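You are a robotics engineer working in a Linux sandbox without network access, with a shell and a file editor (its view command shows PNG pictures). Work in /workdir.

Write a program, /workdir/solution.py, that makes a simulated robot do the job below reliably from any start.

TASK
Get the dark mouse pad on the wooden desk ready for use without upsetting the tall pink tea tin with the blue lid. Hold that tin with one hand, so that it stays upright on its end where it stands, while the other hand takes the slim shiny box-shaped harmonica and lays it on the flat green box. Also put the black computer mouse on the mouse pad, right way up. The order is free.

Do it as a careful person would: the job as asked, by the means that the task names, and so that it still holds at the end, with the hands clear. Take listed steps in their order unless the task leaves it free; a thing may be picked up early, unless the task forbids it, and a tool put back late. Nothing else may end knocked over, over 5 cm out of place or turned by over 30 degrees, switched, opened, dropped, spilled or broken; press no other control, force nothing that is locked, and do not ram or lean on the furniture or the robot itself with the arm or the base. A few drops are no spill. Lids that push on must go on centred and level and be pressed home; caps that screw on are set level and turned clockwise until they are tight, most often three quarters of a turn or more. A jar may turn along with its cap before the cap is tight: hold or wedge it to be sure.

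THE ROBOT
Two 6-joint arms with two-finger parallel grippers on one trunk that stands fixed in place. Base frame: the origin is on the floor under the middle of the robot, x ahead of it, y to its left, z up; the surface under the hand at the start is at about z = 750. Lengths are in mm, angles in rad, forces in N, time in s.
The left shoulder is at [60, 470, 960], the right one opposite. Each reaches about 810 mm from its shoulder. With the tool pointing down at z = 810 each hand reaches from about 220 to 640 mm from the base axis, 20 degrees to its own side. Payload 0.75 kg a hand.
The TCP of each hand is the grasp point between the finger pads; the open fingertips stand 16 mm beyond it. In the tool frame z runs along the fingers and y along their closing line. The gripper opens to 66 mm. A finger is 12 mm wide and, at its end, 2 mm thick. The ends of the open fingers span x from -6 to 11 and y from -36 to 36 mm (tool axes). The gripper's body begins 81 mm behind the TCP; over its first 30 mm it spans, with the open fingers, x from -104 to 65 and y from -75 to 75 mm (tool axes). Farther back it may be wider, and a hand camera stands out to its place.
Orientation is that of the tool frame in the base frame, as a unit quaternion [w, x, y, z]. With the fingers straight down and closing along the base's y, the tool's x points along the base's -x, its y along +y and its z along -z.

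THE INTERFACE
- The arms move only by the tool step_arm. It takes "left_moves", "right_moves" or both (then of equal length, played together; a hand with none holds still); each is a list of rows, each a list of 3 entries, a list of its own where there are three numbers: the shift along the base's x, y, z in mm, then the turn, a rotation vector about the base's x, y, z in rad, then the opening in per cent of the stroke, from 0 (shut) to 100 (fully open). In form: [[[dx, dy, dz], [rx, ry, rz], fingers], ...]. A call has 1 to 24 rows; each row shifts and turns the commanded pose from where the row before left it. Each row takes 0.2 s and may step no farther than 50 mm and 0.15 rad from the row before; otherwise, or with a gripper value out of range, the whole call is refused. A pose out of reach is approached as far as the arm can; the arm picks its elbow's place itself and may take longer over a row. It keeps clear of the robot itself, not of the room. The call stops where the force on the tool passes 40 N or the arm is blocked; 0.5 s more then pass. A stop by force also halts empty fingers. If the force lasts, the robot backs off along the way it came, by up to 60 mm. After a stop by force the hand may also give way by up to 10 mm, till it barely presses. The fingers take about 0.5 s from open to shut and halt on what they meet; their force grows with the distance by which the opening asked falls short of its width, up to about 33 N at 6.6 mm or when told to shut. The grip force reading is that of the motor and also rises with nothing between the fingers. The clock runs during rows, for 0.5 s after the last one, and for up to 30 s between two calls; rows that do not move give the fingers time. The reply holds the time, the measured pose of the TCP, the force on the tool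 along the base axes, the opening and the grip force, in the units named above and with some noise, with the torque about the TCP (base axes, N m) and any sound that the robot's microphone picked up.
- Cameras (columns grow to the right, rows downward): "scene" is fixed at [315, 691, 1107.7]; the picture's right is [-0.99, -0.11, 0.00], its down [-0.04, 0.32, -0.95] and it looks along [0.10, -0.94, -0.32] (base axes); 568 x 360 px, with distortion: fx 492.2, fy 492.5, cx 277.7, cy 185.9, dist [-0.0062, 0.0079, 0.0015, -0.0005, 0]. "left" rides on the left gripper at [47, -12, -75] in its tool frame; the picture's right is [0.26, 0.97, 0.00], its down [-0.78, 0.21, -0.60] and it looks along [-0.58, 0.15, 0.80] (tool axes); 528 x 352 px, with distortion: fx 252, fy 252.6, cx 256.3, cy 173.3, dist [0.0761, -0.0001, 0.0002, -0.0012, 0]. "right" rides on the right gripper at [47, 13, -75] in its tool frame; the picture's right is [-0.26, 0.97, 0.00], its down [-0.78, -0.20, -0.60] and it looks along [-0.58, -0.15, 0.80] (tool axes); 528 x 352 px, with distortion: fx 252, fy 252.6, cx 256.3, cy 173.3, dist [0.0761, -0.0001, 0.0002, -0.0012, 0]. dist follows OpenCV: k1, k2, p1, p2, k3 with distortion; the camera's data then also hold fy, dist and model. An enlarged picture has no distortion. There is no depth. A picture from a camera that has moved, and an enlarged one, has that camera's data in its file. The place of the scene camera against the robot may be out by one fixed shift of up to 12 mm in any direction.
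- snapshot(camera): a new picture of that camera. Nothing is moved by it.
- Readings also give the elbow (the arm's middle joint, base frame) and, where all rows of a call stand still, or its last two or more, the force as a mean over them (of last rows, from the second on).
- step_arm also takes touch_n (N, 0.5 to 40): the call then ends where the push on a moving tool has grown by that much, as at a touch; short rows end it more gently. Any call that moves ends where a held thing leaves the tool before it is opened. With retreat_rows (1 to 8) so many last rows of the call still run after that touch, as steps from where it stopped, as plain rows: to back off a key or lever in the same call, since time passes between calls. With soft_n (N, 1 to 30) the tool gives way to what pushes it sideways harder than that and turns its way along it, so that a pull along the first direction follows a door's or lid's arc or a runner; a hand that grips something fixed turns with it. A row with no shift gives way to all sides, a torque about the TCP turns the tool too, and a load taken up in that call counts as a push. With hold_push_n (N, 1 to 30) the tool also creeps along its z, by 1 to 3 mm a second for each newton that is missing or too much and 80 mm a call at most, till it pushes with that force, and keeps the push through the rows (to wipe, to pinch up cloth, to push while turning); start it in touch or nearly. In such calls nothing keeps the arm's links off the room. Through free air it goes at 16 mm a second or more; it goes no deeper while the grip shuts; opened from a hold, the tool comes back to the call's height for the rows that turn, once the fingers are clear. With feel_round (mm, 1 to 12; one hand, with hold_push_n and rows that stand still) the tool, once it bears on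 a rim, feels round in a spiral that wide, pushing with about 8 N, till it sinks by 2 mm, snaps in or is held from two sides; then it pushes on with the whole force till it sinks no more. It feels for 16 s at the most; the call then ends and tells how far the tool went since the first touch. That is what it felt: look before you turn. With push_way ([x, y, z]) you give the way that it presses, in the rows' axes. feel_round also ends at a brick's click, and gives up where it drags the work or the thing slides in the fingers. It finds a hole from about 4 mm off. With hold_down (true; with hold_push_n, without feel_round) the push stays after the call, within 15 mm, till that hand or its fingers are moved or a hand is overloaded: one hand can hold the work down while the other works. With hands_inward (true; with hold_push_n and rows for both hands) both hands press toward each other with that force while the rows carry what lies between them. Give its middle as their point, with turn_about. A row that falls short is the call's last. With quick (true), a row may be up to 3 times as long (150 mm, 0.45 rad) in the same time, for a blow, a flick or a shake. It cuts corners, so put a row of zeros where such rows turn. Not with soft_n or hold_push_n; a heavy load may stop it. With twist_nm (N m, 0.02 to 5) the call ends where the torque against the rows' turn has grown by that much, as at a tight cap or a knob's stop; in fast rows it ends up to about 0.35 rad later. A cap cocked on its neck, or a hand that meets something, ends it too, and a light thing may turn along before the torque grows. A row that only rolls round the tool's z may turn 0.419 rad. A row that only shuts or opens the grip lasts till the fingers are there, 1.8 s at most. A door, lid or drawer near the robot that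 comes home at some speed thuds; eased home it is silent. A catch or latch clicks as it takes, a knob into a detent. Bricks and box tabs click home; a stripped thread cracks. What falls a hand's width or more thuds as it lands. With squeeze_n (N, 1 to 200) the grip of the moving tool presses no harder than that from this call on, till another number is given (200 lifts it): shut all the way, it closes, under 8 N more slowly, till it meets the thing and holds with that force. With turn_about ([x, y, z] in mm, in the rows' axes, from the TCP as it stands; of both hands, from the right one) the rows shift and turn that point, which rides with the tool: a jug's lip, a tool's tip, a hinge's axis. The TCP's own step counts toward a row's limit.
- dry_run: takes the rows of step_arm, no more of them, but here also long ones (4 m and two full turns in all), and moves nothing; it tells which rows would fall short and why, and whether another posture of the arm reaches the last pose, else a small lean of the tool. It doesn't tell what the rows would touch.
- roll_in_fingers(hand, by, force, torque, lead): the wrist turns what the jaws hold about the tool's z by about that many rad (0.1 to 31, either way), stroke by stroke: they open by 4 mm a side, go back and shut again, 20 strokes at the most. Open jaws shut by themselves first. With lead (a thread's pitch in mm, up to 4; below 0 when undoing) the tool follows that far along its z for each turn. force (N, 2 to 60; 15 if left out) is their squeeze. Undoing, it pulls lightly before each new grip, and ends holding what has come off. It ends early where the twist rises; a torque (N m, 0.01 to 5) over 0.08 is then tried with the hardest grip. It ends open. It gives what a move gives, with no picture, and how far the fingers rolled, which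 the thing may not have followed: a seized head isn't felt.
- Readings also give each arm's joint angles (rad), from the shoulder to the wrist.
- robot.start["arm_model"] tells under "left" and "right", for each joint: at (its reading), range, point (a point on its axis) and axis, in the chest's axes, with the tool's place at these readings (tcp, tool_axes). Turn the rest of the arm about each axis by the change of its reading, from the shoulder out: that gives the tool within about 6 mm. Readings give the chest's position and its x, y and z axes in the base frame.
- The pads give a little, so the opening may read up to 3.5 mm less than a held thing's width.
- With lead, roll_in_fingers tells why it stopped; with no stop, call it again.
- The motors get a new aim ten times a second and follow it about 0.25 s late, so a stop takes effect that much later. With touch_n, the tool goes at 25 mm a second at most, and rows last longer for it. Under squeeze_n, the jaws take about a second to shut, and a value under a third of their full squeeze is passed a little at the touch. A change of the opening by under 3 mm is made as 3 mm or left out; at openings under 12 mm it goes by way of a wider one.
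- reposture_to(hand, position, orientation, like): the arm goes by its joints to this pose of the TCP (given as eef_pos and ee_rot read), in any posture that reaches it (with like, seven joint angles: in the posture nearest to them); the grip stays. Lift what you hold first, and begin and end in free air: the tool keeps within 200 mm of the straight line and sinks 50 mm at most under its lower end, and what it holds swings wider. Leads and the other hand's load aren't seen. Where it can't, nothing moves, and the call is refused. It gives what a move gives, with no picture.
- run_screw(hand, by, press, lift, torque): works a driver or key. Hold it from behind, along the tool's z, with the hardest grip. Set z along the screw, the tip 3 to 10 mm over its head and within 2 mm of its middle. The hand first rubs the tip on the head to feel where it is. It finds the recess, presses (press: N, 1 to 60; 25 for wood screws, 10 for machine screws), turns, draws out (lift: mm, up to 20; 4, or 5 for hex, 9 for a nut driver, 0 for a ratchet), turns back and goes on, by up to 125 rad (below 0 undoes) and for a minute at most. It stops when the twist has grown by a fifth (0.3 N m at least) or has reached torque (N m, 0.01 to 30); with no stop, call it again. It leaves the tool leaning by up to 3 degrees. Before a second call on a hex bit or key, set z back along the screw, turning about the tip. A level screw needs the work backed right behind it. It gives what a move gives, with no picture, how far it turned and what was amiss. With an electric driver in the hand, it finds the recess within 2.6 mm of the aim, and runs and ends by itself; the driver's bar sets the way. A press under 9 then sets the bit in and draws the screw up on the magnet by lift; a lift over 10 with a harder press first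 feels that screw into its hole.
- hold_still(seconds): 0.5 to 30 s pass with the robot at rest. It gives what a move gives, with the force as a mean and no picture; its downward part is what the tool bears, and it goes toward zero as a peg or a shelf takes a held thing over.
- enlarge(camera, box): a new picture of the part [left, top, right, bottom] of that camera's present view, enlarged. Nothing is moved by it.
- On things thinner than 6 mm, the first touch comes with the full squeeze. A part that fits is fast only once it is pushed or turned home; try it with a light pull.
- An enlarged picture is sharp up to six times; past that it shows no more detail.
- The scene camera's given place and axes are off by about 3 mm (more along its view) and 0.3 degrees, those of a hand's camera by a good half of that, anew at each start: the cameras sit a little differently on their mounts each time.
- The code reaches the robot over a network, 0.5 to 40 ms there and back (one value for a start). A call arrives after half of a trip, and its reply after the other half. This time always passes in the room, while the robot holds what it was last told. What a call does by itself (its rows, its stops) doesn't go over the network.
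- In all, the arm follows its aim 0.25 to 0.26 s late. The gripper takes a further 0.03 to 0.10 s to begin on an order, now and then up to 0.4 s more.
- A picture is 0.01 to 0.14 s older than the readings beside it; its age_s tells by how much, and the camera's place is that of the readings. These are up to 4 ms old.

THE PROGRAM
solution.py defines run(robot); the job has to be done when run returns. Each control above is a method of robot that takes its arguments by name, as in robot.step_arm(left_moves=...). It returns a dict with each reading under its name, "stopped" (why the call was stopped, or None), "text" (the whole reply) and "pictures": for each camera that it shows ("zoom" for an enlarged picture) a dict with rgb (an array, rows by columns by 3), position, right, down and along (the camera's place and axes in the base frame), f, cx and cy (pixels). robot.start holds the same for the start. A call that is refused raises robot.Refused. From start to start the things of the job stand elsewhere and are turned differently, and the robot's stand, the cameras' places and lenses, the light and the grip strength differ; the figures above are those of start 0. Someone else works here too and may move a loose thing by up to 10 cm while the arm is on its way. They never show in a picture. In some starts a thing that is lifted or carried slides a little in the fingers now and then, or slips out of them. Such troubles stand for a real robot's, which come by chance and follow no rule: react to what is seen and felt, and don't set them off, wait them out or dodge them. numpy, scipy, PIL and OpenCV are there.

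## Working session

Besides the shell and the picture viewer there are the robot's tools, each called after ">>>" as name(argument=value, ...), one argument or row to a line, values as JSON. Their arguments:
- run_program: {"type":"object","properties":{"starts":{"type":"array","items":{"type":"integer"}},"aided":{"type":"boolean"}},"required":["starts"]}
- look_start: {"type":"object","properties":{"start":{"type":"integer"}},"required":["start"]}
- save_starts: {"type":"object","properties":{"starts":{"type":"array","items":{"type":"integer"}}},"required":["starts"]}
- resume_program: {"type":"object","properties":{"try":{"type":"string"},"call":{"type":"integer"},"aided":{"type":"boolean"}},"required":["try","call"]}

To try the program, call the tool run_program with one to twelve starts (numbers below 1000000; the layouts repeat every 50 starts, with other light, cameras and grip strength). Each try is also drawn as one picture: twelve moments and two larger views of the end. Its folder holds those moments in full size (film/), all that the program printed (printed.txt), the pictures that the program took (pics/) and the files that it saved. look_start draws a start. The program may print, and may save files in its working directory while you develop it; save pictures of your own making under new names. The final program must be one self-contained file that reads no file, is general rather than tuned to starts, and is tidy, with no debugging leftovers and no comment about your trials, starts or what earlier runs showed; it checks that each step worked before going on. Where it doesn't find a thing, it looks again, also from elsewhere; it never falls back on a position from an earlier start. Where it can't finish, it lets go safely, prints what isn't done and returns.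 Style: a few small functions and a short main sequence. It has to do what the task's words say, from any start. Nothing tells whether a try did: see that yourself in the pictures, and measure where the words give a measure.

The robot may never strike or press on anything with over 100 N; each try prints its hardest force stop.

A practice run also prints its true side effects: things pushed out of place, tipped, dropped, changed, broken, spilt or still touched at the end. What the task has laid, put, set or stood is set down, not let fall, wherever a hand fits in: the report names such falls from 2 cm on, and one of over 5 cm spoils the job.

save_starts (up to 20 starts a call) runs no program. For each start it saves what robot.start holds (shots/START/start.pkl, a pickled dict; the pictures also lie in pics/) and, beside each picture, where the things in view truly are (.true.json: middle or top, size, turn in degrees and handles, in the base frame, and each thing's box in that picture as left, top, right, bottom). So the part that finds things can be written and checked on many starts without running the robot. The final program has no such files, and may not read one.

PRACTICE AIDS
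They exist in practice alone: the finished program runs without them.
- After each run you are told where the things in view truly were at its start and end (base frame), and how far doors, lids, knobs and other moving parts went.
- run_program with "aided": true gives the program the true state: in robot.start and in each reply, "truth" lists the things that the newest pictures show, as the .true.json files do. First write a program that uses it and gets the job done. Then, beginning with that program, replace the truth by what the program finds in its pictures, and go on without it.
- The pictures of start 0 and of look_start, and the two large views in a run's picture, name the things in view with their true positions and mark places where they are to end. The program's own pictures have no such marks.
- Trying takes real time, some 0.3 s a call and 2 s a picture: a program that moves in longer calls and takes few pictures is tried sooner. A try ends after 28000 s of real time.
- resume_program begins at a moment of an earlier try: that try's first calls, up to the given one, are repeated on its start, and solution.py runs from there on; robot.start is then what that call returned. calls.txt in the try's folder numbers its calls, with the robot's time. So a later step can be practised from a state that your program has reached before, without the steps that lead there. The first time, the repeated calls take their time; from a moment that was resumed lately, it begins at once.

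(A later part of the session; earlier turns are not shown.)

```bash
cd /workdir; wc -l src/*.py; cat src/p5_skills.py
```

```text
  187 src/p1_geometry.py
  154 src/p2_arm.py
  215 src/p3_vision.py
  155 src/p4_survey.py
  483 src/p5_skills.py
   30 src/w2_mouse.py
   29 src/w3_zoom.py
   35 src/w4_roll.py
   38 src/w5_drag.py
   41 src/x0_log.py
   23 src/x1_slack.py
 1390 total


# ---------------------------------------------------------------- holding the tin

def crowding(arm, q, places, wanted, **options):
    """The cost of postures (first axis: stages of a move) that are close to things or stretched out."""
    return (np.maximum(wanted - arm.clearance(q, places, low=True, **options).min(0), 0)**2 / 8
            + 8 * np.maximum(.8 - q[..., 2].min(0), 0))


def in_view(R, p, back):
    """A pose drawn back and toward the camera's side, so that the camera shows what was between the fingers."""
    return R, p + back * (.9 * R[..., 0] - R[..., 2])


TIN_SPAN = 54.


def tin_grip(place, v, back=0, up=0):
    """The tin is wider than the gripper opens, so one fingertip goes on its lid and one against its wall.

    v holds the wall, the lean toward it, the lean along it and the side of the camera.
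    """
    wall, lean, sideways, flip = v.T
    facing = rot(2, place[3] + np.pi / 2 * np.floor(wall))
    R = facing @ rot(1, -lean) @ rot(0, sideways) @ rot(2, np.sign(flip) * np.pi / 2) @ DOWN
    half, corner = TIN_SPAN / 2 + 1, 6 * np.abs(np.sin(sideways))
    inward = half * np.cos(lean) - corner * np.sin(lean) - SIZE['tin'][0] / 2 + 1.5 - back
    height = SIZE['tin'][2] - half * np.sin(lean) + corner * np.cos(lean) + up
    return R, place[:3] + apply(facing, np.stack([inward, 0 * inward, height], -1)) - R @ FINGERTIP


def before_tin(place, v):
    """A pose above the lid from which the camera shows the whole tin."""
    return in_view(*tin_grip(place, v, 20, 30), 45)


def plan_tin_grip(desk, arm, work):
    """Chooses a grip on the tin that leaves the other arm room for the pose in which it is to work."""
    working = joints_for(arm.other.side, *work)

    def cost(v):
        q = np.stack([joints_for(arm.side, *pose(desk.places['tin'], v)) for pose in (tin_grip, before_tin)])
        return (crowding(arm, q, desk.without('tin'), 25) + ((v[:, 1] - .62) / .15)**2 + (v[:, 2] / .4)**2
                + crowding(arm, q[:1], desk.without('tin'), 50, other_q=working) / 10)

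    best, least = optimise(cost, [0, .5, -.8, -1], [3.99, .85, .8, 1], 2500)
    note('tin grip', best, least)
    return best


def holds_tin(arm):
    return arm.bearing and arm.read('grip_width') > TIN_SPAN - 9 and arm.read('finger_force') > 2


def hold_tin(desk, arm, work):
    """Steadies the tin with one hand and leaves that hand pressing on it."""
    let_go_of_tin(arm)
    desk.rest(arm.other)
    for _ in range(4):
        v, arm.opening = plan_tin_grip(desk, arm, work), STROKE
        arm.travel(joints_for(arm.side, *before_tin(desk.places['tin'], v)), desk.places)
        arm.settle(*before_tin(desk.places['tin'], v), 8)
        if desk.still_there('tin', View(arm)):
            tin, arm.opening = desk.places['tin'], TIN_SPAN
            arm.settle(*tin_grip(tin, v, 10, 20), 3)
            arm.settle(*tin_grip(tin, v, 5, 9), 2)
            arm.follow([joints_for(arm.side, *tin_grip(tin, v, 0, 5))], 3)
            sunk, arm.bearing = arm.press(18), 14
            note('pressed', sunk, arm.pose()[1] - tin_grip(tin, v)[1], arm.read('wrist_force'), arm.read('grip_width'))
            for squeeze in (13, 7):
                arm.grip(TIN_SPAN - 10, squeeze_n=squeeze)
            note('held', arm.pose()[1] - tin_grip(tin, v)[1], arm.read('wrist_force'), arm.read('grip_width'), arm.read('finger_force'))
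            if sunk < 13 and length(arm.pose()[1] - tin_grip(tin, v)[1]) < 10 and holds_tin(arm):
                tin[:3] += 3 * rot(2, tin[3] + np.pi / 2 * np.floor(v[0]))[:, 0]  # it gives way to the squeeze
                return
            let_go_of_tin(arm)
        desk.find_again('tin', arm)
    raise Trouble('the tin could not be held')


def let_go_of_tin(arm):
    if arm.bearing:
        note('tin after', arm.pose()[1], arm.read('wrist_force'), arm.read('grip_width'), arm.read('finger_force'))
        arm.bearing = 0
        arm.grip(STROKE)
        R, p = arm.pose()
        arm.settle(R, p + 25 * UP - 12 * R[:, 2], 6)
        arm.settle(R, p + 50 * UP - 30 * R[:, 2], 8)


# ---------------------------------------------------------------- picking up

GOAL = {'harmonica': 'box', 'mouse': 'pad'}
OPENING = {'harmonica': 54., 'mouse': STROKE}
# The range of a grasp (the camera's side, pitch, roll, skew, place along the thing), and its usual spread.
# The mouse is widest at its base, and is taken there, level, just behind its side buttons.
GRASPS = {'harmonica': ([-1, -1.1, -.45, -.7, -40], [1, 1.1, .45, .7, 40], [np.inf, .7, .3, .5, 28]),
          'mouse': ([-1, -1, -.15, -.02, -13], [1, 1, .02, .02, -12], [np.inf, .6, .08, .25, np.inf])}


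def grasp_pose(name, place, v, up=0, back=0):
    """The tool's pose across a thing; higher up it keeps a little to the left, clear of the mouse's side buttons."""
    flip, pitch, roll, skew, along = v.T
    across = rot(2, place[..., 3] + skew)
    R = across @ rot(0, roll) @ rot(1, pitch) @ rot(2, np.pi * (flip > 0)) @ DOWN
    tips = np.stack([-8 * np.sin(pitch), np.full_like(pitch, up / 10),
                     2.5 + (OPENING[name] / 2 + 2) * np.abs(np.sin(roll)) + 6 * np.abs(np.sin(pitch)) + up], -1)
    middle = place[..., :3] + along[..., None] * rot(2, place[..., 3])[..., 0]
    return in_view(R, middle + apply(across, tips) - R @ FINGERTIP, back)


def spots(desk, name, v):
    """Places well within a thing's goal, by two numbers from -1 to 1 and the yaw; on the box there is only the middle."""
    goal = GOAL[name]
    extent = np.abs(SHAPE[name] @ rot(2, desk.places[goal][3] - v[:, 2])).max(1)[:, :2]
    own = v[:, :2] * (np.array(SIZE[goal][:2]) / 2 - extent - 12) * (goal == 'pad')
    return np.c_[placed(np.c_[own, np.full(len(v), SIZE[goal][2])], desk.places[goal]), v[:, 2]]


def least_pitch(desk, name):
    """How far the hand has to lean to reach a free spot of a thing's goal."""
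    rest = desk.without(name, GOAL[name])

    def cost(v):
        spot = spots(desk, name, v)
        q = joints_for('right', *grasp_pose(name, spot, np.pad(v[:, 3:], ((0, 0), (0, 3)))))
        tight = np.maximum(SIZE[name][0] / 2 + 10 - room_distance(spot[:, :3] + 20 * UP, rest), 0)
        return crowding(desk.right, q[None], rest, 20) + tight + 2 * v[:, 4] + (v[:, :2]**4).sum(1)

    return optimise(cost, [-1, -1, -4, -1, 0], [1, 1, 4, 1, 1])[0][4]


def plan_grasp(desk, name, place, pitch=0, effort=(3000, 8), **options):
    """The best grasp of a thing at place with at least that pitch, and its cost."""
    low, high, usual = GRASPS[name]
    rest = desk.without(name, 'box' if place[2] >= BOX_TOP else None)

    def cost(v):
        q = np.stack([joints_for('right', *grasp_pose(name, place, v, *away)) for away in ((0, 0), (30, 0), (25, 45))])
        off_end = np.abs(v[:, 4]) + SIZE[name][1] / 2 * np.abs(np.tan(v[:, 3])) + 11 - SIZE[name][0] / 2
        return (crowding(desk.right, q, rest, 12, opening=OPENING[name], **options) + np.maximum(off_end, 0)**2
                + (np.maximum(pitch - np.abs(v[:, 1]), 0) / .04)**2 + ((v / usual)**2).sum(1))

    return optimise(cost, low, high, *effort)


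# Where along a thing it may be pushed: at its ends to turn it, at its middle to shift it.
# On the mouse these points are clear of the side buttons.
PUSH_POINTS = {'harmonica': (-38, 0, 38), 'mouse': (-42, -18, 42)}


def pushed(name, place, along, travel):
    """Where a thing gets whose point along is pushed across it by travel mm."""
    lever, gyration = along * (abs(along) > 20), .35 * SIZE[name][0]
    angle, shift = travel * np.array([lever, gyration**2]) / (lever**2 + gyration**2)
    return place + np.r_[shift * rot(2, place[3] + angle / 2)[:, 1], angle]


def overhang(R, ahead):
    """The angle by which the shut fingers, which widen toward the hand, lean over what they push ahead."""
    edges = np.array([(x, y, -1) for x in (-.38, .19) for y in (-.43, .43)]) @ np.swapaxes(R, -1, -2)
    return np.arctan2(edges @ ahead, edges[..., 2]).max(-1)


def push_pose(name, place, along, travel, w, share, gap=0, up=0, back=0):
    """The pose of the shut fingers at a share of a push; w holds their azimuth, lean, roll and height.

    Fingers that lean over the thing meet it above their tips.
    """
    side, R, now = -np.sign(travel), aimed(*w.T[:3]), pushed(name, place, along, share * travel)
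    midway = rot(2, (place[3] + now[3]) / 2)
    run = R[..., 2] @ midway / -R[..., 2, 2:]
    slope = np.tan(np.clip(overhang(R, -side * midway[:, 1]), 0, 1.2))[..., None]
    apart = np.abs(SHAPE[name][:, 0] - along)
    section = SHAPE[name][apart < apart.min() + 8]
    rise = section[:, 2] - w[..., 3:]
    flanks = section[:, 1] + np.where(rise > 0, slope, 1) * rise + 4 * np.hypot(1, slope)
    met_at = np.maximum(section[flanks.argmax(-1), 2] - w[..., 3], 0)
    tip = np.stack([along + run[..., 0] * met_at, side * (flanks.max(-1) + gap), w[..., 3] + up], -1)
    contact = np.array([along, side * SIZE[name][1] / 3, 0])
    return in_view(R, placed(tip, place) + placed(contact, now) - placed(contact, place) - R @ FINGERTIP, back)


def free_room(desk, name, place):
    """The gap from a thing at place to the nearest thing that it could run into."""
    edge = placed(SHAPE[name] * (1, 1, 0) + UP, place)
    to_pad = thing_distance(edge, 'pad', desk.places['pad']).min() if place[2] < PAD_TOP else np.inf
    return min((room_distance(placed(core(name)[:, :3], place), desk.without(name)) - core(name)[:, 3]).min(), to_pad)


def plan_push(desk, arm, name, along, travel, limit):
    """The best way to make a push, and its cost, if that may be under limit."""
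    place, body = desk.places[name], arm_balls(0)[:-20]
    way = [pushed(name, place, along, share * travel) for share in (0, .3, .6, 1)]
    ahead = np.sign(travel) * rot(2, way[2][3])[:, 1]

    def cost(w):
        poses = [push_pose(name, place, along, travel, w, *stage) for stage in ((0, 10, 45), (0, 10), (.6,), (1,))]
        q, (R, p) = np.stack([joints_for(arm.side, *pose) for pose in poses]), poses[0]
        sight = apply(np.swapaxes(R, 1, 2), place[:3] - p) - arm.mount[1]
        from_body = np.min([thing_distance(centres, name, at) - body[:, 4]
                            for centres, at in zip(ball_centres(arm.side, q[1:], body), (place, *way[2:]))], (0, 2))
        over_buttons = (name == 'mouse' and along > 0) * 30 + 1
        return (crowding(arm, q, desk.without(name), 10, opening=0) + np.maximum(8 - from_body, 0)**2 / 8
                + 5 * np.maximum(.9 - sight @ arm.mount[0][:, 2] / length(sight), 0)
                + (np.maximum(overhang(R, ahead) - .85, 0) / .1)**2
                + over_buttons * np.maximum(-R[:, :, 2] @ ahead, 0) + w[:, 1]**2 + (w[:, 3] / 20)**2)

    gaps = [free_room(desk, name, at) for at in way]
    total = max(min(gaps[0], 12) - min(gaps), 0)**2 / 8 + (travel / 70)**2
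    if total > min(limit, 12):
        return None, np.inf
    w, least = optimise(cost, [-2, 0, -4, 8], [2, 1.1, 4, .6 * SIZE[name][2]], 600, 6)
    return w, total + least


def hardship(cost):
    """A grasp's cost on the scale of pushes; from 16 on the hand may brush something."""
    return 4 * np.log1p(cost / 3) + 12 * (cost > 16)


def best_push(desk, arm, name, pitch, limit):
    """The push that, with the right hand's grasp to follow, costs least; None if none costs under limit."""
    best = None
    for along, travel in product(PUSH_POINTS[name], (-38, 38, -70, 70, -54, 54, -90, 90, -22, 22)):
        w, cost = plan_push(desk, arm, name, along, travel, limit)
        if cost < limit:
            after = pushed(name, desk.places[name], along, travel)
            cost += hardship(plan_grasp(desk, name, after, pitch, (600, 5))[1])
        if cost < limit:
            best, limit = (along, travel, w), cost
    note('shove', best, limit)
    return best


def approach(desk, arm, name, pose):
    """Brings the open hand to a pose over a thing; tells whether the thing is still there.

    If the view from that pose leaves it in doubt, a look from above decides.
    """
    arm.opening, before = STROKE, placed(SHAPE[name], desk.places[name])
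    for confirmed in (False, True):
        arm.travel(joints_for(arm.side, *pose), desk.places)
        arm.settle(*pose, 8)
        if confirmed or desk.still_there(name, View(arm)):
            return True
        desk.locate(name, arm)
        if length(placed(SHAPE[name], desk.places[name]) - before).max() > 10:
            return False


def back_off(arm, opening):
    """Stops bearing down, opens the fingers and lifts them clear."""
    arm.follow([arm.joints()])
    arm.grip(opening)
    arm.load = NO_LOAD
    R, p = arm.pose()
    arm.settle(R, p + 50 * UP, 8, 10)


def push(desk, arm, name, along, travel, w):
    def pose(*stage):
        return push_pose(name, desk.places[name], along, travel, w, *stage)

    if approach(desk, arm, name, pose(0, 10, 45)):
        arm.grip(0, squeeze_n=10)
        arm.settle(*pose(0, 10, 35), 4)
        if arm.settle(*pose(0, 10), 2.5, 8):
            arm.follow([joints_for(arm.side, *pose(*stage)) for stage in [*np.linspace(0, 1, 8)[:, None], (1, 8)]], 6)
            desk.places[name] = pushed(name, desk.places[name], along, travel)
        back_off(arm, 0)
        arm.grip(STROKE)


def holds(arm, name):
    return {'harmonica': 19 < arm.read('grip_width') < 42, 'mouse': 52 < arm.read('grip_width') < 65}[name]


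def grasp(desk, name, v):
    """Takes a thing with the right hand, fingertips on the desk; tells whether it is held."""
    arm = desk.right
    if not approach(desk, arm, name, grasp_pose(name, desk.places[name], v, 25, 45)):
        return False
    arm.opening = OPENING[name]
    arm.settle(*grasp_pose(name, desk.places[name], v, 30), 3)
    arm.settle(*grasp_pose(name, desk.places[name], v, 18), 2, 8)
    down = arm.settle(*grasp_pose(name, desk.places[name], v, 2), 3, 5)
    if down:
        arm.press(13)
        note('down', (arm.pose()[1] - grasp_pose(name, desk.places[name], v)[1]) @ rot(2, desk.places[name][3]), arm.read('wrist_force'))
        for opening in (44, 36) if abs(v[2]) > .15 else ():  # a rolled hand has to sink as it shuts
            arm.grip(opening, squeeze_n=8)
            arm.press(13)
            note('sunk', (arm.pose()[1] - grasp_pose(name, desk.places[name], v)[1]) @ rot(2, desk.places[name][3]), arm.read('wrist_force'), arm.read('grip_width'))
        arm.grip(0, squeeze_n=30)
        note('closed', arm.read('grip_width'), arm.read('finger_force'), (arm.pose()[1] - grasp_pose(name, desk.places[name], v)[1])[2])
        if holds(arm, name):
            return True
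    back_off(arm, OPENING[name])
    return False


def pick(desk, name):
    """Grasps a thing, or only turns it if it lies badly for the hand; gives the load, if there is one."""
    pitch = least_pitch(desk, name)
    v, cost = plan_grasp(desk, name, desk.places[name], pitch)
    note('grasp', name, pitch, v, cost)
    if cost > 7 and (best := best_push(desk, desk.right, name, pitch, hardship(cost))):
        return push(desk, desk.right, name, *best)
    if cost > 30:
        raise Trouble(f'the {name} lies where the hand cannot take it')
    return Load(desk, name, v) if grasp(desk, name, v) else None


# ---------------------------------------------------------------- carrying and setting down

CARRY_HEIGHT = 782.


class Load:
    """A thing in the right hand, which has squared it up. Its place has a fifth number: its roll."""

    def __init__(self, desk, name, v):
        self.desk, self.name, self.arm = desk, name, desk.right
        (R, p), held = self.arm.pose(), np.array([v[4], 0, SIZE[name][2] / 2])
        self.R = grasp_pose(name, np.zeros(4), v * (1, 1, 0, 0, 1))[0]
        self.p = held - self.R @ ((placed(held, desk.places[name]) - p) @ R * (1, 0, 1))
        self.arm.load = np.array([(4, *(ball[:3] - self.p) @ self.R, ball[3]) for ball in core(name)])
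        del desk.places[name]

    def place(self):
        R, p = self.arm.pose()
        M = R @ self.R.T
        return np.r_[p - M @ self.p, np.arctan2(M[1, 0], M[0, 0]), np.arcsin(M[2, 1])]

    def joints(self, place):
        turned = rot(2, place[..., 3]) @ rot(0, place[..., 4])
        return joints_for('right', turned @ self.R, place[..., :3] + turned @ self.p)

    def plan(self):
        """A low way over the desk to a free spot of the goal (on the box: along a diagonal)."""
        goal, start = GOAL[self.name], self.place()
        rest, opening = self.desk.without(goal), OPENING[self.name]
        start[2] = CARRY_HEIGHT

        def ways(v):
            spot = np.c_[spots(self.desk, self.name, v[:, :3] + (0, 0, start[3])), np.zeros(len(v))]
            end = np.where(np.arange(5) == 2, CARRY_HEIGHT, spot)
            via = (start + end) / 2 + v[:, 3:]
            return np.concatenate([np.linspace(start + 0 * end, via, 6), np.linspace(via, end, 6)[1:], [spot]])

        def cost(v):
            way = ways(v)
            q = self.joints(way)
            return (crowding(self.arm, q[2:], rest, 16, opening=opening) + crowding(self.arm, q[1:2], rest, 8, opening=opening)
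                    + crowding(self.arm, q[-1:], rest, 35, opening=opening) / 20 + (np.diff(q, axis=0)**2).sum((0, 2))
                    + 2.5 * (v[:, :2]**4).sum(1) + length(v[:, 3:5]) / 100 + v[:, 5] / 8 + (v[:, 6:]**2).sum(1)
                    + 8 * (goal == 'box') * np.cos(2 * (way[-1, :, 3] - self.desk.places[goal][3]))**2)

        best, least = optimise(cost, [-1, -1, -3.3, -150, -150, 0, -1, -.3], [1, 1, 3.3, 150, 150, 40, 1, .3], 1000, 10)
        note('carry', best, least)
        if least > 60:
            raise Trouble(f'there is no way for the {self.name} to the {goal}')
        return ways(best[None])[:, 0]

    def carry(self):
        """Goes to above the goal as last seen; gives the spot on it, or None if the thing has slipped out."""
        way = self.plan()
        for stretch, pace in ((way[:1], 8), (way[1:6], 18), (way[6:-1], 18)):
            now = self.place()
            now[3] += np.round((stretch[0, 3] - now[3]) / (2 * np.pi)) * 2 * np.pi
            self.arm.follow(self.joints(densely([now, *stretch], 4)), pace)
            if not holds(self.arm, self.name):
                return None
        return way[-1]

    def set_down(self, spot=None):
        """Lowers the thing by the soft shoulder till it rests on the spot, or on what is under it, and lets go."""
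        spot = self.place() if spot is None else spot
        spot[2] = self.desk.height_under(self.name, spot[:2])
        if holds(self.arm, self.name):
            above = self.joints(spot)
            above[1] -= 18 / length(spot[:3] - SHOULDER['right'])
            self.arm.settle(*tool_pose('right', above), 4)
            self.arm.press(self.place()[2] - spot[2] + 9)
        self.desk.places[self.name] = np.r_[self.place()[:2], spot[2], self.place()[3]]
        note('set', self.place() - spot, self.arm.read('wrist_force'), self.arm.read('grip_width'))
        back_off(self.arm, min(SIZE[self.name][1] + 14, STROKE))


def deliver(desk, load):
    """Carries a load to its goal and sets it down, also if there turns out to be no way."""
    spot = None
    try:
        spot = load.carry()
    finally:
        load.set_down(spot)


def lies_on_goal(desk, name):
    goal = GOAL[name]
    own = (desk.places[name][:3] - desk.places[goal][:3]) @ rot(2, desk.places[goal][3])
    return (np.abs(own[:2]) < np.array(SIZE[goal][:2]) / 2 - {'box': 30, 'pad': 34}[goal]).all()


def bring(desk, name):
    """Brings a thing onto its goal, looking again and starting over after a push, a miss or a slip."""
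    for _ in range(10):
        if name == 'harmonica' and not holds_tin(desk.left):
            v, _ = plan_grasp(desk, name, desk.places[name], other_q=REST['left'])
            hold_tin(desk, desk.left, grasp_pose(name, desk.places[name], v, 20))
        load = pick(desk, name)
        if load:
            deliver(desk, load)
            desk.locate(GOAL[name], desk.right)
        desk.locate(name, desk.right)
        if lies_on_goal(desk, name):
            return
    raise Trouble(f'the {name} could not be brought onto the {GOAL[name]}')


# ---------------------------------------------------------------- the job

def turn_harmonica(desk):
    """Only the right hand reaches the box. If it cannot well take the harmonica, it holds the tin while the left turns that."""
    for _ in range(3):
        cost = plan_grasp(desk, 'harmonica', desk.places['harmonica'], other_q=REST['left'])[1]
        note('awkward', cost)
        best = cost > 12 and best_push(desk, desk.left, 'harmonica', 0, hardship(cost))
        if not best:
            return
        if not holds_tin(desk.right):
            hold_tin(desk, desk.right, push_pose('harmonica', desk.places['harmonica'], *best, 1))
            continue
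        push(desk, desk.left, 'harmonica', *best)
        desk.locate('harmonica', desk.left)


def move_harmonica(desk):
    for step, holder in ((turn_harmonica, desk.right), (lambda desk: bring(desk, 'harmonica'), desk.left)):
        try:
            step(desk)
        finally:
            let_go_of_tin(holder)
    desk.rest(desk.left)
    desk.locate('tin', desk.right)


def move_mouse(desk):
    desk.rest(desk.left)
    bring(desk, 'mouse')


def check_harmonica(desk):
    """Looks whether the harmonica has stayed on the box, and puts it back if not."""
    for name in ('box', 'harmonica'):
        desk.locate(name, desk.right)
    if not lies_on_goal(desk, 'harmonica'):
        move_harmonica(desk)


def withdraw(desk):
    for arm in (desk.right, desk.left):
        desk.rest(arm)


def attempt(step, desk):
    """Runs a step; tells whether it worked, and prints why not."""
    try:
        step(desk)
        return True
    except (Trouble, desk.right.robot.Refused) as trouble:
        print(f"Not done: {step.__name__.replace('_', ' ')}, because {trouble}")
        return False


def run(robot):
    desk = Desk(robot)
    if attempt(Desk.survey, desk):
        if all([attempt(move_harmonica, desk), attempt(move_mouse, desk)]):
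            attempt(check_harmonica, desk)
        attempt(withdraw, desk)
```

```bash
cd /workdir; cat src/p1_geometry.py src/p2_arm.py
```

```text
"""Hold the tea tin while the harmonica goes onto the green box, then put the mouse on its pad.

Lengths are in mm and angles in rad. A thing's place is (x, y, z of its underside, yaw).
"""
from itertools import accumulate, product

import cv2
import numpy as np
from scipy.optimize import least_squares
from scipy.spatial.transform import Rotation

RNG = np.random.default_rng(0)
UP = np.array([0., 0, 1])


class Trouble(Exception):
    """A step could not be done."""


# ---------------------------------------------------------------- geometry

def rot(axis, angle):
    """Rotation matrices about the x, y or z axis (0, 1, 2)."""
    angle = np.asarray(angle, float)
    i, j = (axis + 1) % 3, (axis + 2) % 3
    R = np.zeros(angle.shape + (3, 3))
    R[..., axis, axis] = 1
    R[..., i, i] = R[..., j, j] = np.cos(angle)
    R[..., j, i], R[..., i, j] = np.sin(angle), -np.sin(angle)
    return R


def turn(vector):
    return Rotation.from_rotvec(vector).as_matrix()


def turn_between(start, end):
    return Rotation.from_matrix(end @ start.T).as_rotvec()


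def apply(R, v):
    return np.einsum('...ij,...j->...i', R, v)


def length(v):
    return np.sqrt(np.einsum('...i,...i', v, v))


def placed(points, place):
    """Points of a thing's own frame in the base frame."""
    return points @ rot(2, place[3]).T + place[:3]


def optimise(cost, low, high, first=1500, rounds=8):
    """Random search in a box for the row of least cost; cost takes many rows at once."""
    low, high = np.array(low, float), np.array(high, float)
    rows = RNG.uniform(low, high, (first, len(low)))
    costs = cost(rows)
    for spread in np.geomspace(.15, .015, rounds):
        best = np.argsort(costs)[:20]
        tries = np.repeat(rows[best], 12, 0)
        tries = np.clip(tries + RNG.normal(0, spread, tries.shape) * (high - low), low, high)
        rows, costs = np.vstack([rows[best], tries]), np.r_[costs[best], cost(tries)]
    return rows[np.argmin(costs)], costs.min()


# ---------------------------------------------------------------- the robot's build

SHOULDER = {'left': np.array([60., 470, 960]), 'right': np.array([60., -470, 960])}
JOINT_SIGNS = {'left': np.array([-1, 1, 1, -1, 1, -1]), 'right': np.ones(6)}
UPPER_ARM, FOREARM, HAND = np.array([59.55, 0, 300]), 300., 199.7
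JOINT_LOW = np.array([-2.9, -1.7, .65, -2.8, .2, -2.95])
JOINT_HIGH = np.array([2.9, 1.18, 3.0, 2.8, 2.12, 2.95])
FLANGE = rot(1, np.pi / 2)
DOWN = np.diag([-1., 1, -1])
STROKE = 66.
FINGERTIP = np.array([5., 0, 16])


def link_frames(side, q):
    """Axes and origin of upper arm, forearm, wrist, hand and tool for joint angles q."""
    upper = rot(2, q[..., 0]) @ rot(1, q[..., 1])
    elbow = SHOULDER[side] + upper @ UPPER_ARM
    fore = upper @ rot(1, q[..., 2] - np.pi / 2)
    wrist = elbow + FOREARM * fore[..., 0]
    rolled = fore @ rot(0, q[..., 3])
    bent = rolled @ rot(1, q[..., 4])
    tool = bent @ rot(0, q[..., 5]) @ FLANGE
    return [(upper, SHOULDER[side] + 0 * elbow), (fore, elbow), (rolled, wrist), (bent, wrist),
            (tool, wrist + HAND * tool[..., 2])]


def tool_pose(side, q):
    return link_frames(side, q)[-1]


def joints_for(side, R, p):
    """Joint angles for tool poses; a pose out of reach gives an elbow beyond its limit."""
    w = p - HAND * R[..., 2] - SHOULDER[side]
    upper, kink, far = length(UPPER_ARM), np.arctan2(UPPER_ARM[0], UPPER_ARM[2]), length(w)
    at_shoulder = np.arccos(np.clip((upper**2 + far**2 - FOREARM**2) / (2 * upper * far), -1, 1))
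    at_elbow = np.arccos(np.clip((upper**2 + FOREARM**2 - far**2) / (2 * upper * FOREARM), -1, 1))
    q1 = np.arctan2(w[..., 1], w[..., 0])
    q2 = np.arctan2(length(w[..., :2]), w[..., 2]) - at_shoulder - kink
    q3 = np.pi - at_elbow + kink - np.maximum(far - upper - FOREARM, 0) / 100
    M = np.swapaxes(rot(2, q1) @ rot(1, q2 + q3 - np.pi / 2), -1, -2) @ R @ FLANGE.T
    return np.stack([q1, q2, q3, np.arctan2(M[..., 1, 0], -M[..., 2, 0]),
                     np.arccos(np.clip(M[..., 0, 0], -1, 1)), np.arctan2(M[..., 0, 1], M[..., 0, 2])], -1)


def beads(link, start, end, radius, count):
    return [(link, *centre, radius) for centre in np.linspace(start, end, count)]


def arm_balls(opening):
    """Rows of (link, x, y, z, radius) that cover an arm; the last twelve are the ends of the fingers."""
    balls = (beads(0, (0, 0, 120), (0, 0, 300), 30, 5) + beads(0, (55, -24, 300), (55, 24, 300), 33, 2)
             + beads(1, (40, -12, 0), (40, 12, 0), 31, 2) + beads(1, (80, 0, 0), (200, 0, 0), 25, 5)
             + beads(2, (-75, 0, 0), (0, 0, 0), 34, 4) + beads(3, (25, 0, 12), (50, 0, 12), 35, 2)
             + beads(4, (-5, 0, -120), (-50, 0, -122), 24, 3) + beads(4, (-87, -5, -120), (-87, 5, -120), 28, 2)
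             + beads(4, (-8, -65, -88), (-8, 65, -88), 17, 6) + beads(4, (11, -65, -88), (11, 65, -88), 17, 6)
             + beads(4, (54, -12, -86), (54, 12, -86), 16, 2))
    for z, x, out, radius in ((-60, (-17, 19), 17, 14), (-40, (-11, 15), 16, 12), (-20, (-6, 12), 11, 9),
                              (-3, (0, 8), 6, 6), (12, (2, 8), 3, 4)):
        for y in (-opening / 2 - out, opening / 2 + out):
            balls += beads(4, (x[0], y, z), (x[1], y, z), radius, 2)
    return np.array(balls)


def ball_centres(side, q, balls):
    frames = link_frames(side, q)
    return np.concatenate([origin[..., None, :] + balls[balls[:, 0] == link, 1:4] @ np.swapaxes(R, -1, -2)
                           for link, (R, origin) in enumerate(frames)], -2)


# ---------------------------------------------------------------- the desk and its things

DESK, PAD_TOP, BOX_TOP = 750., 753., 761.
SIZE = {'pad': (270, 328, 3), 'box': (105, 105, 11), 'tin': (76, 76, 116),
        'harmonica': (102, 28, 21), 'mouse': (117, 63, 38)}

# The furniture, in the frame of the room (where the mouse pad was first seen): blocks (two corners) and rods (two ends, radius).
BLOCKS = np.array([[(-177, -620, 0), (245, -343, 398)],      # computer case
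                   [(170, -110, 125), (230, 455, 465)],      # monitor
                   [(125, -30, 455), (230, 390, 515)],       # its lamp
                   [(200, -110, 0), (400, 455, 150)],        # what stands under it
                   [(101, -310, 0), (245, -166, 5)],         # coaster
                   [(-50, 160, 0), (105, 490, 40)]], float)  # keyboard
RODS = [((222, -253, 0), (222, -253, 240), 42),              # bottle
        ((-204, 208, 250), (-222, 191, 170), 42),            # microphone
        ((-222, 191, 170), (-235, 183, 105), 26),            # its plug
        ((-187, 229, 155), (-146, 274, 155), 28),            # its boom
        ((-146, 274, 155), (92, 515, 250), 30),
        ((11, 430, 260), (77, 499, 300), 36),
        ((92, 515, 250), (234, 657, 65), 35)]
TRUNK = np.array([(-400, -900, 700), (175, 900, 835)], float)


def block_distance(points, low, high):
    beyond = np.maximum(low - points, points - high)
    return length(np.maximum(beyond, 0)) + np.minimum(beyond.max(-1), 0)


def rod_distance(points, start, end, radius):
    way = np.subtract(end, start)
    share = np.clip((points - start) @ way / (way @ way), 0, 1)
    return length(points - start - share[..., None] * way) - radius


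def thing_distance(points, name, place):
    half, rounding = np.array(SIZE[name]) / 2, min(SIZE[name]) / 6
    own = (points - place[:3]) @ rot(2, place[3]) - half * UP
    return block_distance(own, rounding - half, half - rounding) - rounding


def core(name):
    """Rows of (x, y, z, radius): balls along the middle of a thing that about fill it."""
    long, wide, high = SIZE[name]
    return np.array([(x, 0, high / 2, wide / 2) for x in np.linspace(wide - long, long - wide, 5) / 2])


def room_distance(points, places):
    """Distance from points to the furniture, the robot's trunk and the given things."""
    own = (points - places['room'][:3]) @ rot(2, places['room'][3])
    return np.min([block_distance(own, *block) for block in BLOCKS] + [rod_distance(own, *rod) for rod in RODS]
                  + [block_distance(points, *TRUNK)]
                  + [thing_distance(points, name, at) for name, at in places.items() if name not in ('room', 'pad')], 0)


# ---------------------------------------------------------------- moving an arm

STILL = (0 * UP, 0 * UP)
NO_LOAD = np.zeros((0, 5))


def usual_errors(side):
    """Columns: usual errors of an arm. Those of the joints shift the tool (three) or turn it about the TCP (three)."""
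    q = joints_for(side, DOWN, np.array([420, np.sign(SHOULDER[side][1]) * 130, 880]))
    (R, p), (moved_R, moved_p) = tool_pose(side, q), tool_pose(side, q + np.eye(6) / 1000)
    usual = np.diag(np.repeat([1, 1, .004, 1.5], 3))
    usual[:6, :6] = np.linalg.inv(1000 * np.c_[(moved_p - p) / 4, turn_between(R, moved_R) / .035].T)
    return usual


class Arm:
    """One arm. Its joint angles and poses are the readings corrected by the calibration."""
    SLACK = .021  # the shoulder's friction gives way only once the command leads it by this angle

    def __init__(self, robot, side):
        self.robot, self.side, self.reading, self.opening = robot, side, robot.start, STROKE
        self.error = np.zeros(12)  # joint offsets, then turn and shift of the camera on its mount
        self.usual, self.other, self.lead, self.bearing, self.load = usual_errors(side), None, 0, 0, NO_LOAD
        picture, (R, p) = robot.start['pictures'][side], self.pose()
        axes = np.array([picture['right'], picture['down'], picture['along']]).T
        self.mount = Rotation.from_matrix(R.T @ axes).as_matrix(), R.T @ (picture['position'] - p)

    def read(self, name):
        return np.array(self.reading[f'{self.side}_{name}'])

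    def read_joints(self):
        return np.delete(self.read('joint angles'), 2) * JOINT_SIGNS[self.side]

    def joints(self):
        return self.read_joints() + self.error[:6]

    def pose(self):
        return tool_pose(self.side, self.joints())

    def step(self, rows, **options):
        """Plays rows of (shift, turn); tells whether all of them ran.

        A stop takes the lead from both arms, so an arm that is to keep bearing down takes that up again.
        """
        if self.other.bearing and not self.other.lead:
            self.other.press(self.other.bearing)
        parts = [int(max(length(shift) / 48, length(spin) / .14)) + 1 for shift, spin in rows]
        rows = [[(shift / count).tolist(), (spin / count).tolist(), 100 * float(self.opening) / STROKE]
                for (shift, spin), count in zip(rows, parts) for _ in range(count)]
        for first in range(0, len(rows), 24):
            moves = {f'{self.side}_moves': rows[first:first + 24]}
            self.reading = self.other.reading = self.robot.step_arm(**moves, **options)
            if self.reading['stopped']:
                self.lead = self.other.lead = 0
                return False
        return True

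    def follow(self, path, pace=28):
        """Goes through a list of joint angles, by about pace mm a row; tells whether nothing stopped it."""
        q = densely(np.vstack([self.joints(), *path]), .002) - self.error[:6]
        leads = list(accumulate(8 * np.diff(q[:, 1]), lambda lead, more: np.clip(lead + more, -self.SLACK, self.SLACK),
                                initial=self.lead))
        q[:, 1] += leads
        self.lead = leads[-1]
        R, p = tool_pose(self.side, q)
        time = np.r_[0, np.cumsum(np.maximum(length(np.diff(p, axis=0)), 250 * np.abs(np.diff(q, axis=0)).sum(1)))]
        marks = np.abs(time - np.linspace(0, time[-1], int(time[-1] / pace) + 2)[:, None]).argmin(1)
        return self.step([(p[b] - p[a], turn_between(R[a], R[b])) for a, b in zip(marks, marks[1:])] + [STILL])

    def settle(self, R, p, within, pace=14):
        """Goes straight to a pose and makes up for what the soft joints leave short; tells whether it got there."""
        for _ in range(4):
            now_R, now_p = self.pose()
            if length(p - now_p) < within and length(turn_between(now_R, R)) < within / 75:
                break
            if not self.follow([joints_for(self.side, R, np.linspace(now_p, p, 6)[1:])], pace):
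                break
        return length(p - self.pose()[1]) < 2 * within

    def press(self, depth):
        """Bears down by the soft shoulder alone, about half a newton a millimetre; tells how far the tool sank."""
        q, p = self.joints(), self.pose()[1]
        q[1] += depth / length(p - SHOULDER[self.side])
        if self.follow([q], 3):
            self.lead += q[1] - self.joints()[1]
        return p[2] - self.pose()[1][2]

    def grip(self, opening, **options):
        self.opening = opening
        return self.step([STILL] * 3, **options)

    def clearance(self, q, places, opening=STROKE, other_q=None, low=False):
        """Room in mm round the arm and its load at q; below zero also where a joint is beyond its limit.

        With low, the ends of the fingers and the load may come down to the desk.
        """
        balls, other = np.vstack([arm_balls(opening), self.load]), arm_balls(STROKE)
        centres = ball_centres(self.side, q, balls)
        others = ball_centres(self.other.side, self.other.joints() if other_q is None else other_q, other)
        apart = np.sqrt(np.maximum((centres**2).sum(-1)[..., None] - 2 * centres @ others.T + (others**2).sum(-1), 0))
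        gaps = np.minimum(room_distance(centres, places), (apart - other[:, 4]).min(-1) - 15) - balls[:, 4]
        above = (centres[..., 2] - balls[:, 4])[..., :-12 - len(self.load) if low else None] - PAD_TOP + 6
        joint_room = np.minimum(q - JOINT_LOW, JOINT_HIGH - q).min(-1)
        return np.minimum(np.minimum(gaps.min(-1), above.min(-1)), np.where(joint_room > 0, np.inf, 300 * joint_room))

    def travel(self, goal, places):
        """Goes round the obstacles to the joint angles goal; after a stop it first goes back a little."""
        for _ in range(3):
            path = densely([self.joints(), *route(self.joints(), goal, lambda q: self.clearance(q, places))], .03)
            if self.follow(path):
                return
            self.follow(path[length(path - self.joints()).argmin()::-1][:6], 14)
        raise Trouble(f'the {self.side} arm is blocked')


def densely(path, step):
    return np.vstack([np.linspace(a, b, int(np.abs(b - a).max() / step) + 2) for a, b in zip(path, path[1:])])


def route(start, goal, clearance):
    """A short path in joint space, by two random trees; only its ends may pass close to things."""
    ends, spare = np.array([start, goal]), clearance(np.array([start, goal])) - 3

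    def free_part(a, b):
        q = densely([a, b], .03)
        need = np.minimum(wanted, (spare + 40 * length(q[:, None] - ends)).min(1))
        return q[np.cumprod(clearance(q) >= need) > 0]

    def free(a, b):
        part = free_part(a, b)
        return len(part) and np.allclose(part[-1], b)

    wanted, trees = 30, [[[start]], [[goal]]]
    if free(start, goal):
        return [goal]
    for count in range(2400):
        wanted = 30 - count / 100
        tree, opposite = trees[count % 2], trees[1 - count % 2]
        aim = np.clip(start + (goal - start) * RNG.random() + RNG.normal(0, .5, 6), JOINT_LOW, JOINT_HIGH)
        branch = min(tree, key=lambda path: length(path[-1] - aim))
        part = free_part(branch[-1], aim)
        if len(part) > 2:
            tree.append(branch + [part[-2]])
            other = min(opposite, key=lambda path: length(path[-1] - part[-2]))
            if free(part[-2], other[-1]):
                path = densely((tree[-1] + other[::-1])[::-1 if count % 2 else 1], .1)
                for _ in range(80):
                    a, b = sorted(RNG.choice(len(path), 2, replace=False))
                    if free(path[a], path[b]):
                        path[a:b + 1] = np.linspace(path[a], path[b], b + 1 - a)
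                return path
    raise Trouble('there is no free way for the arm')
```

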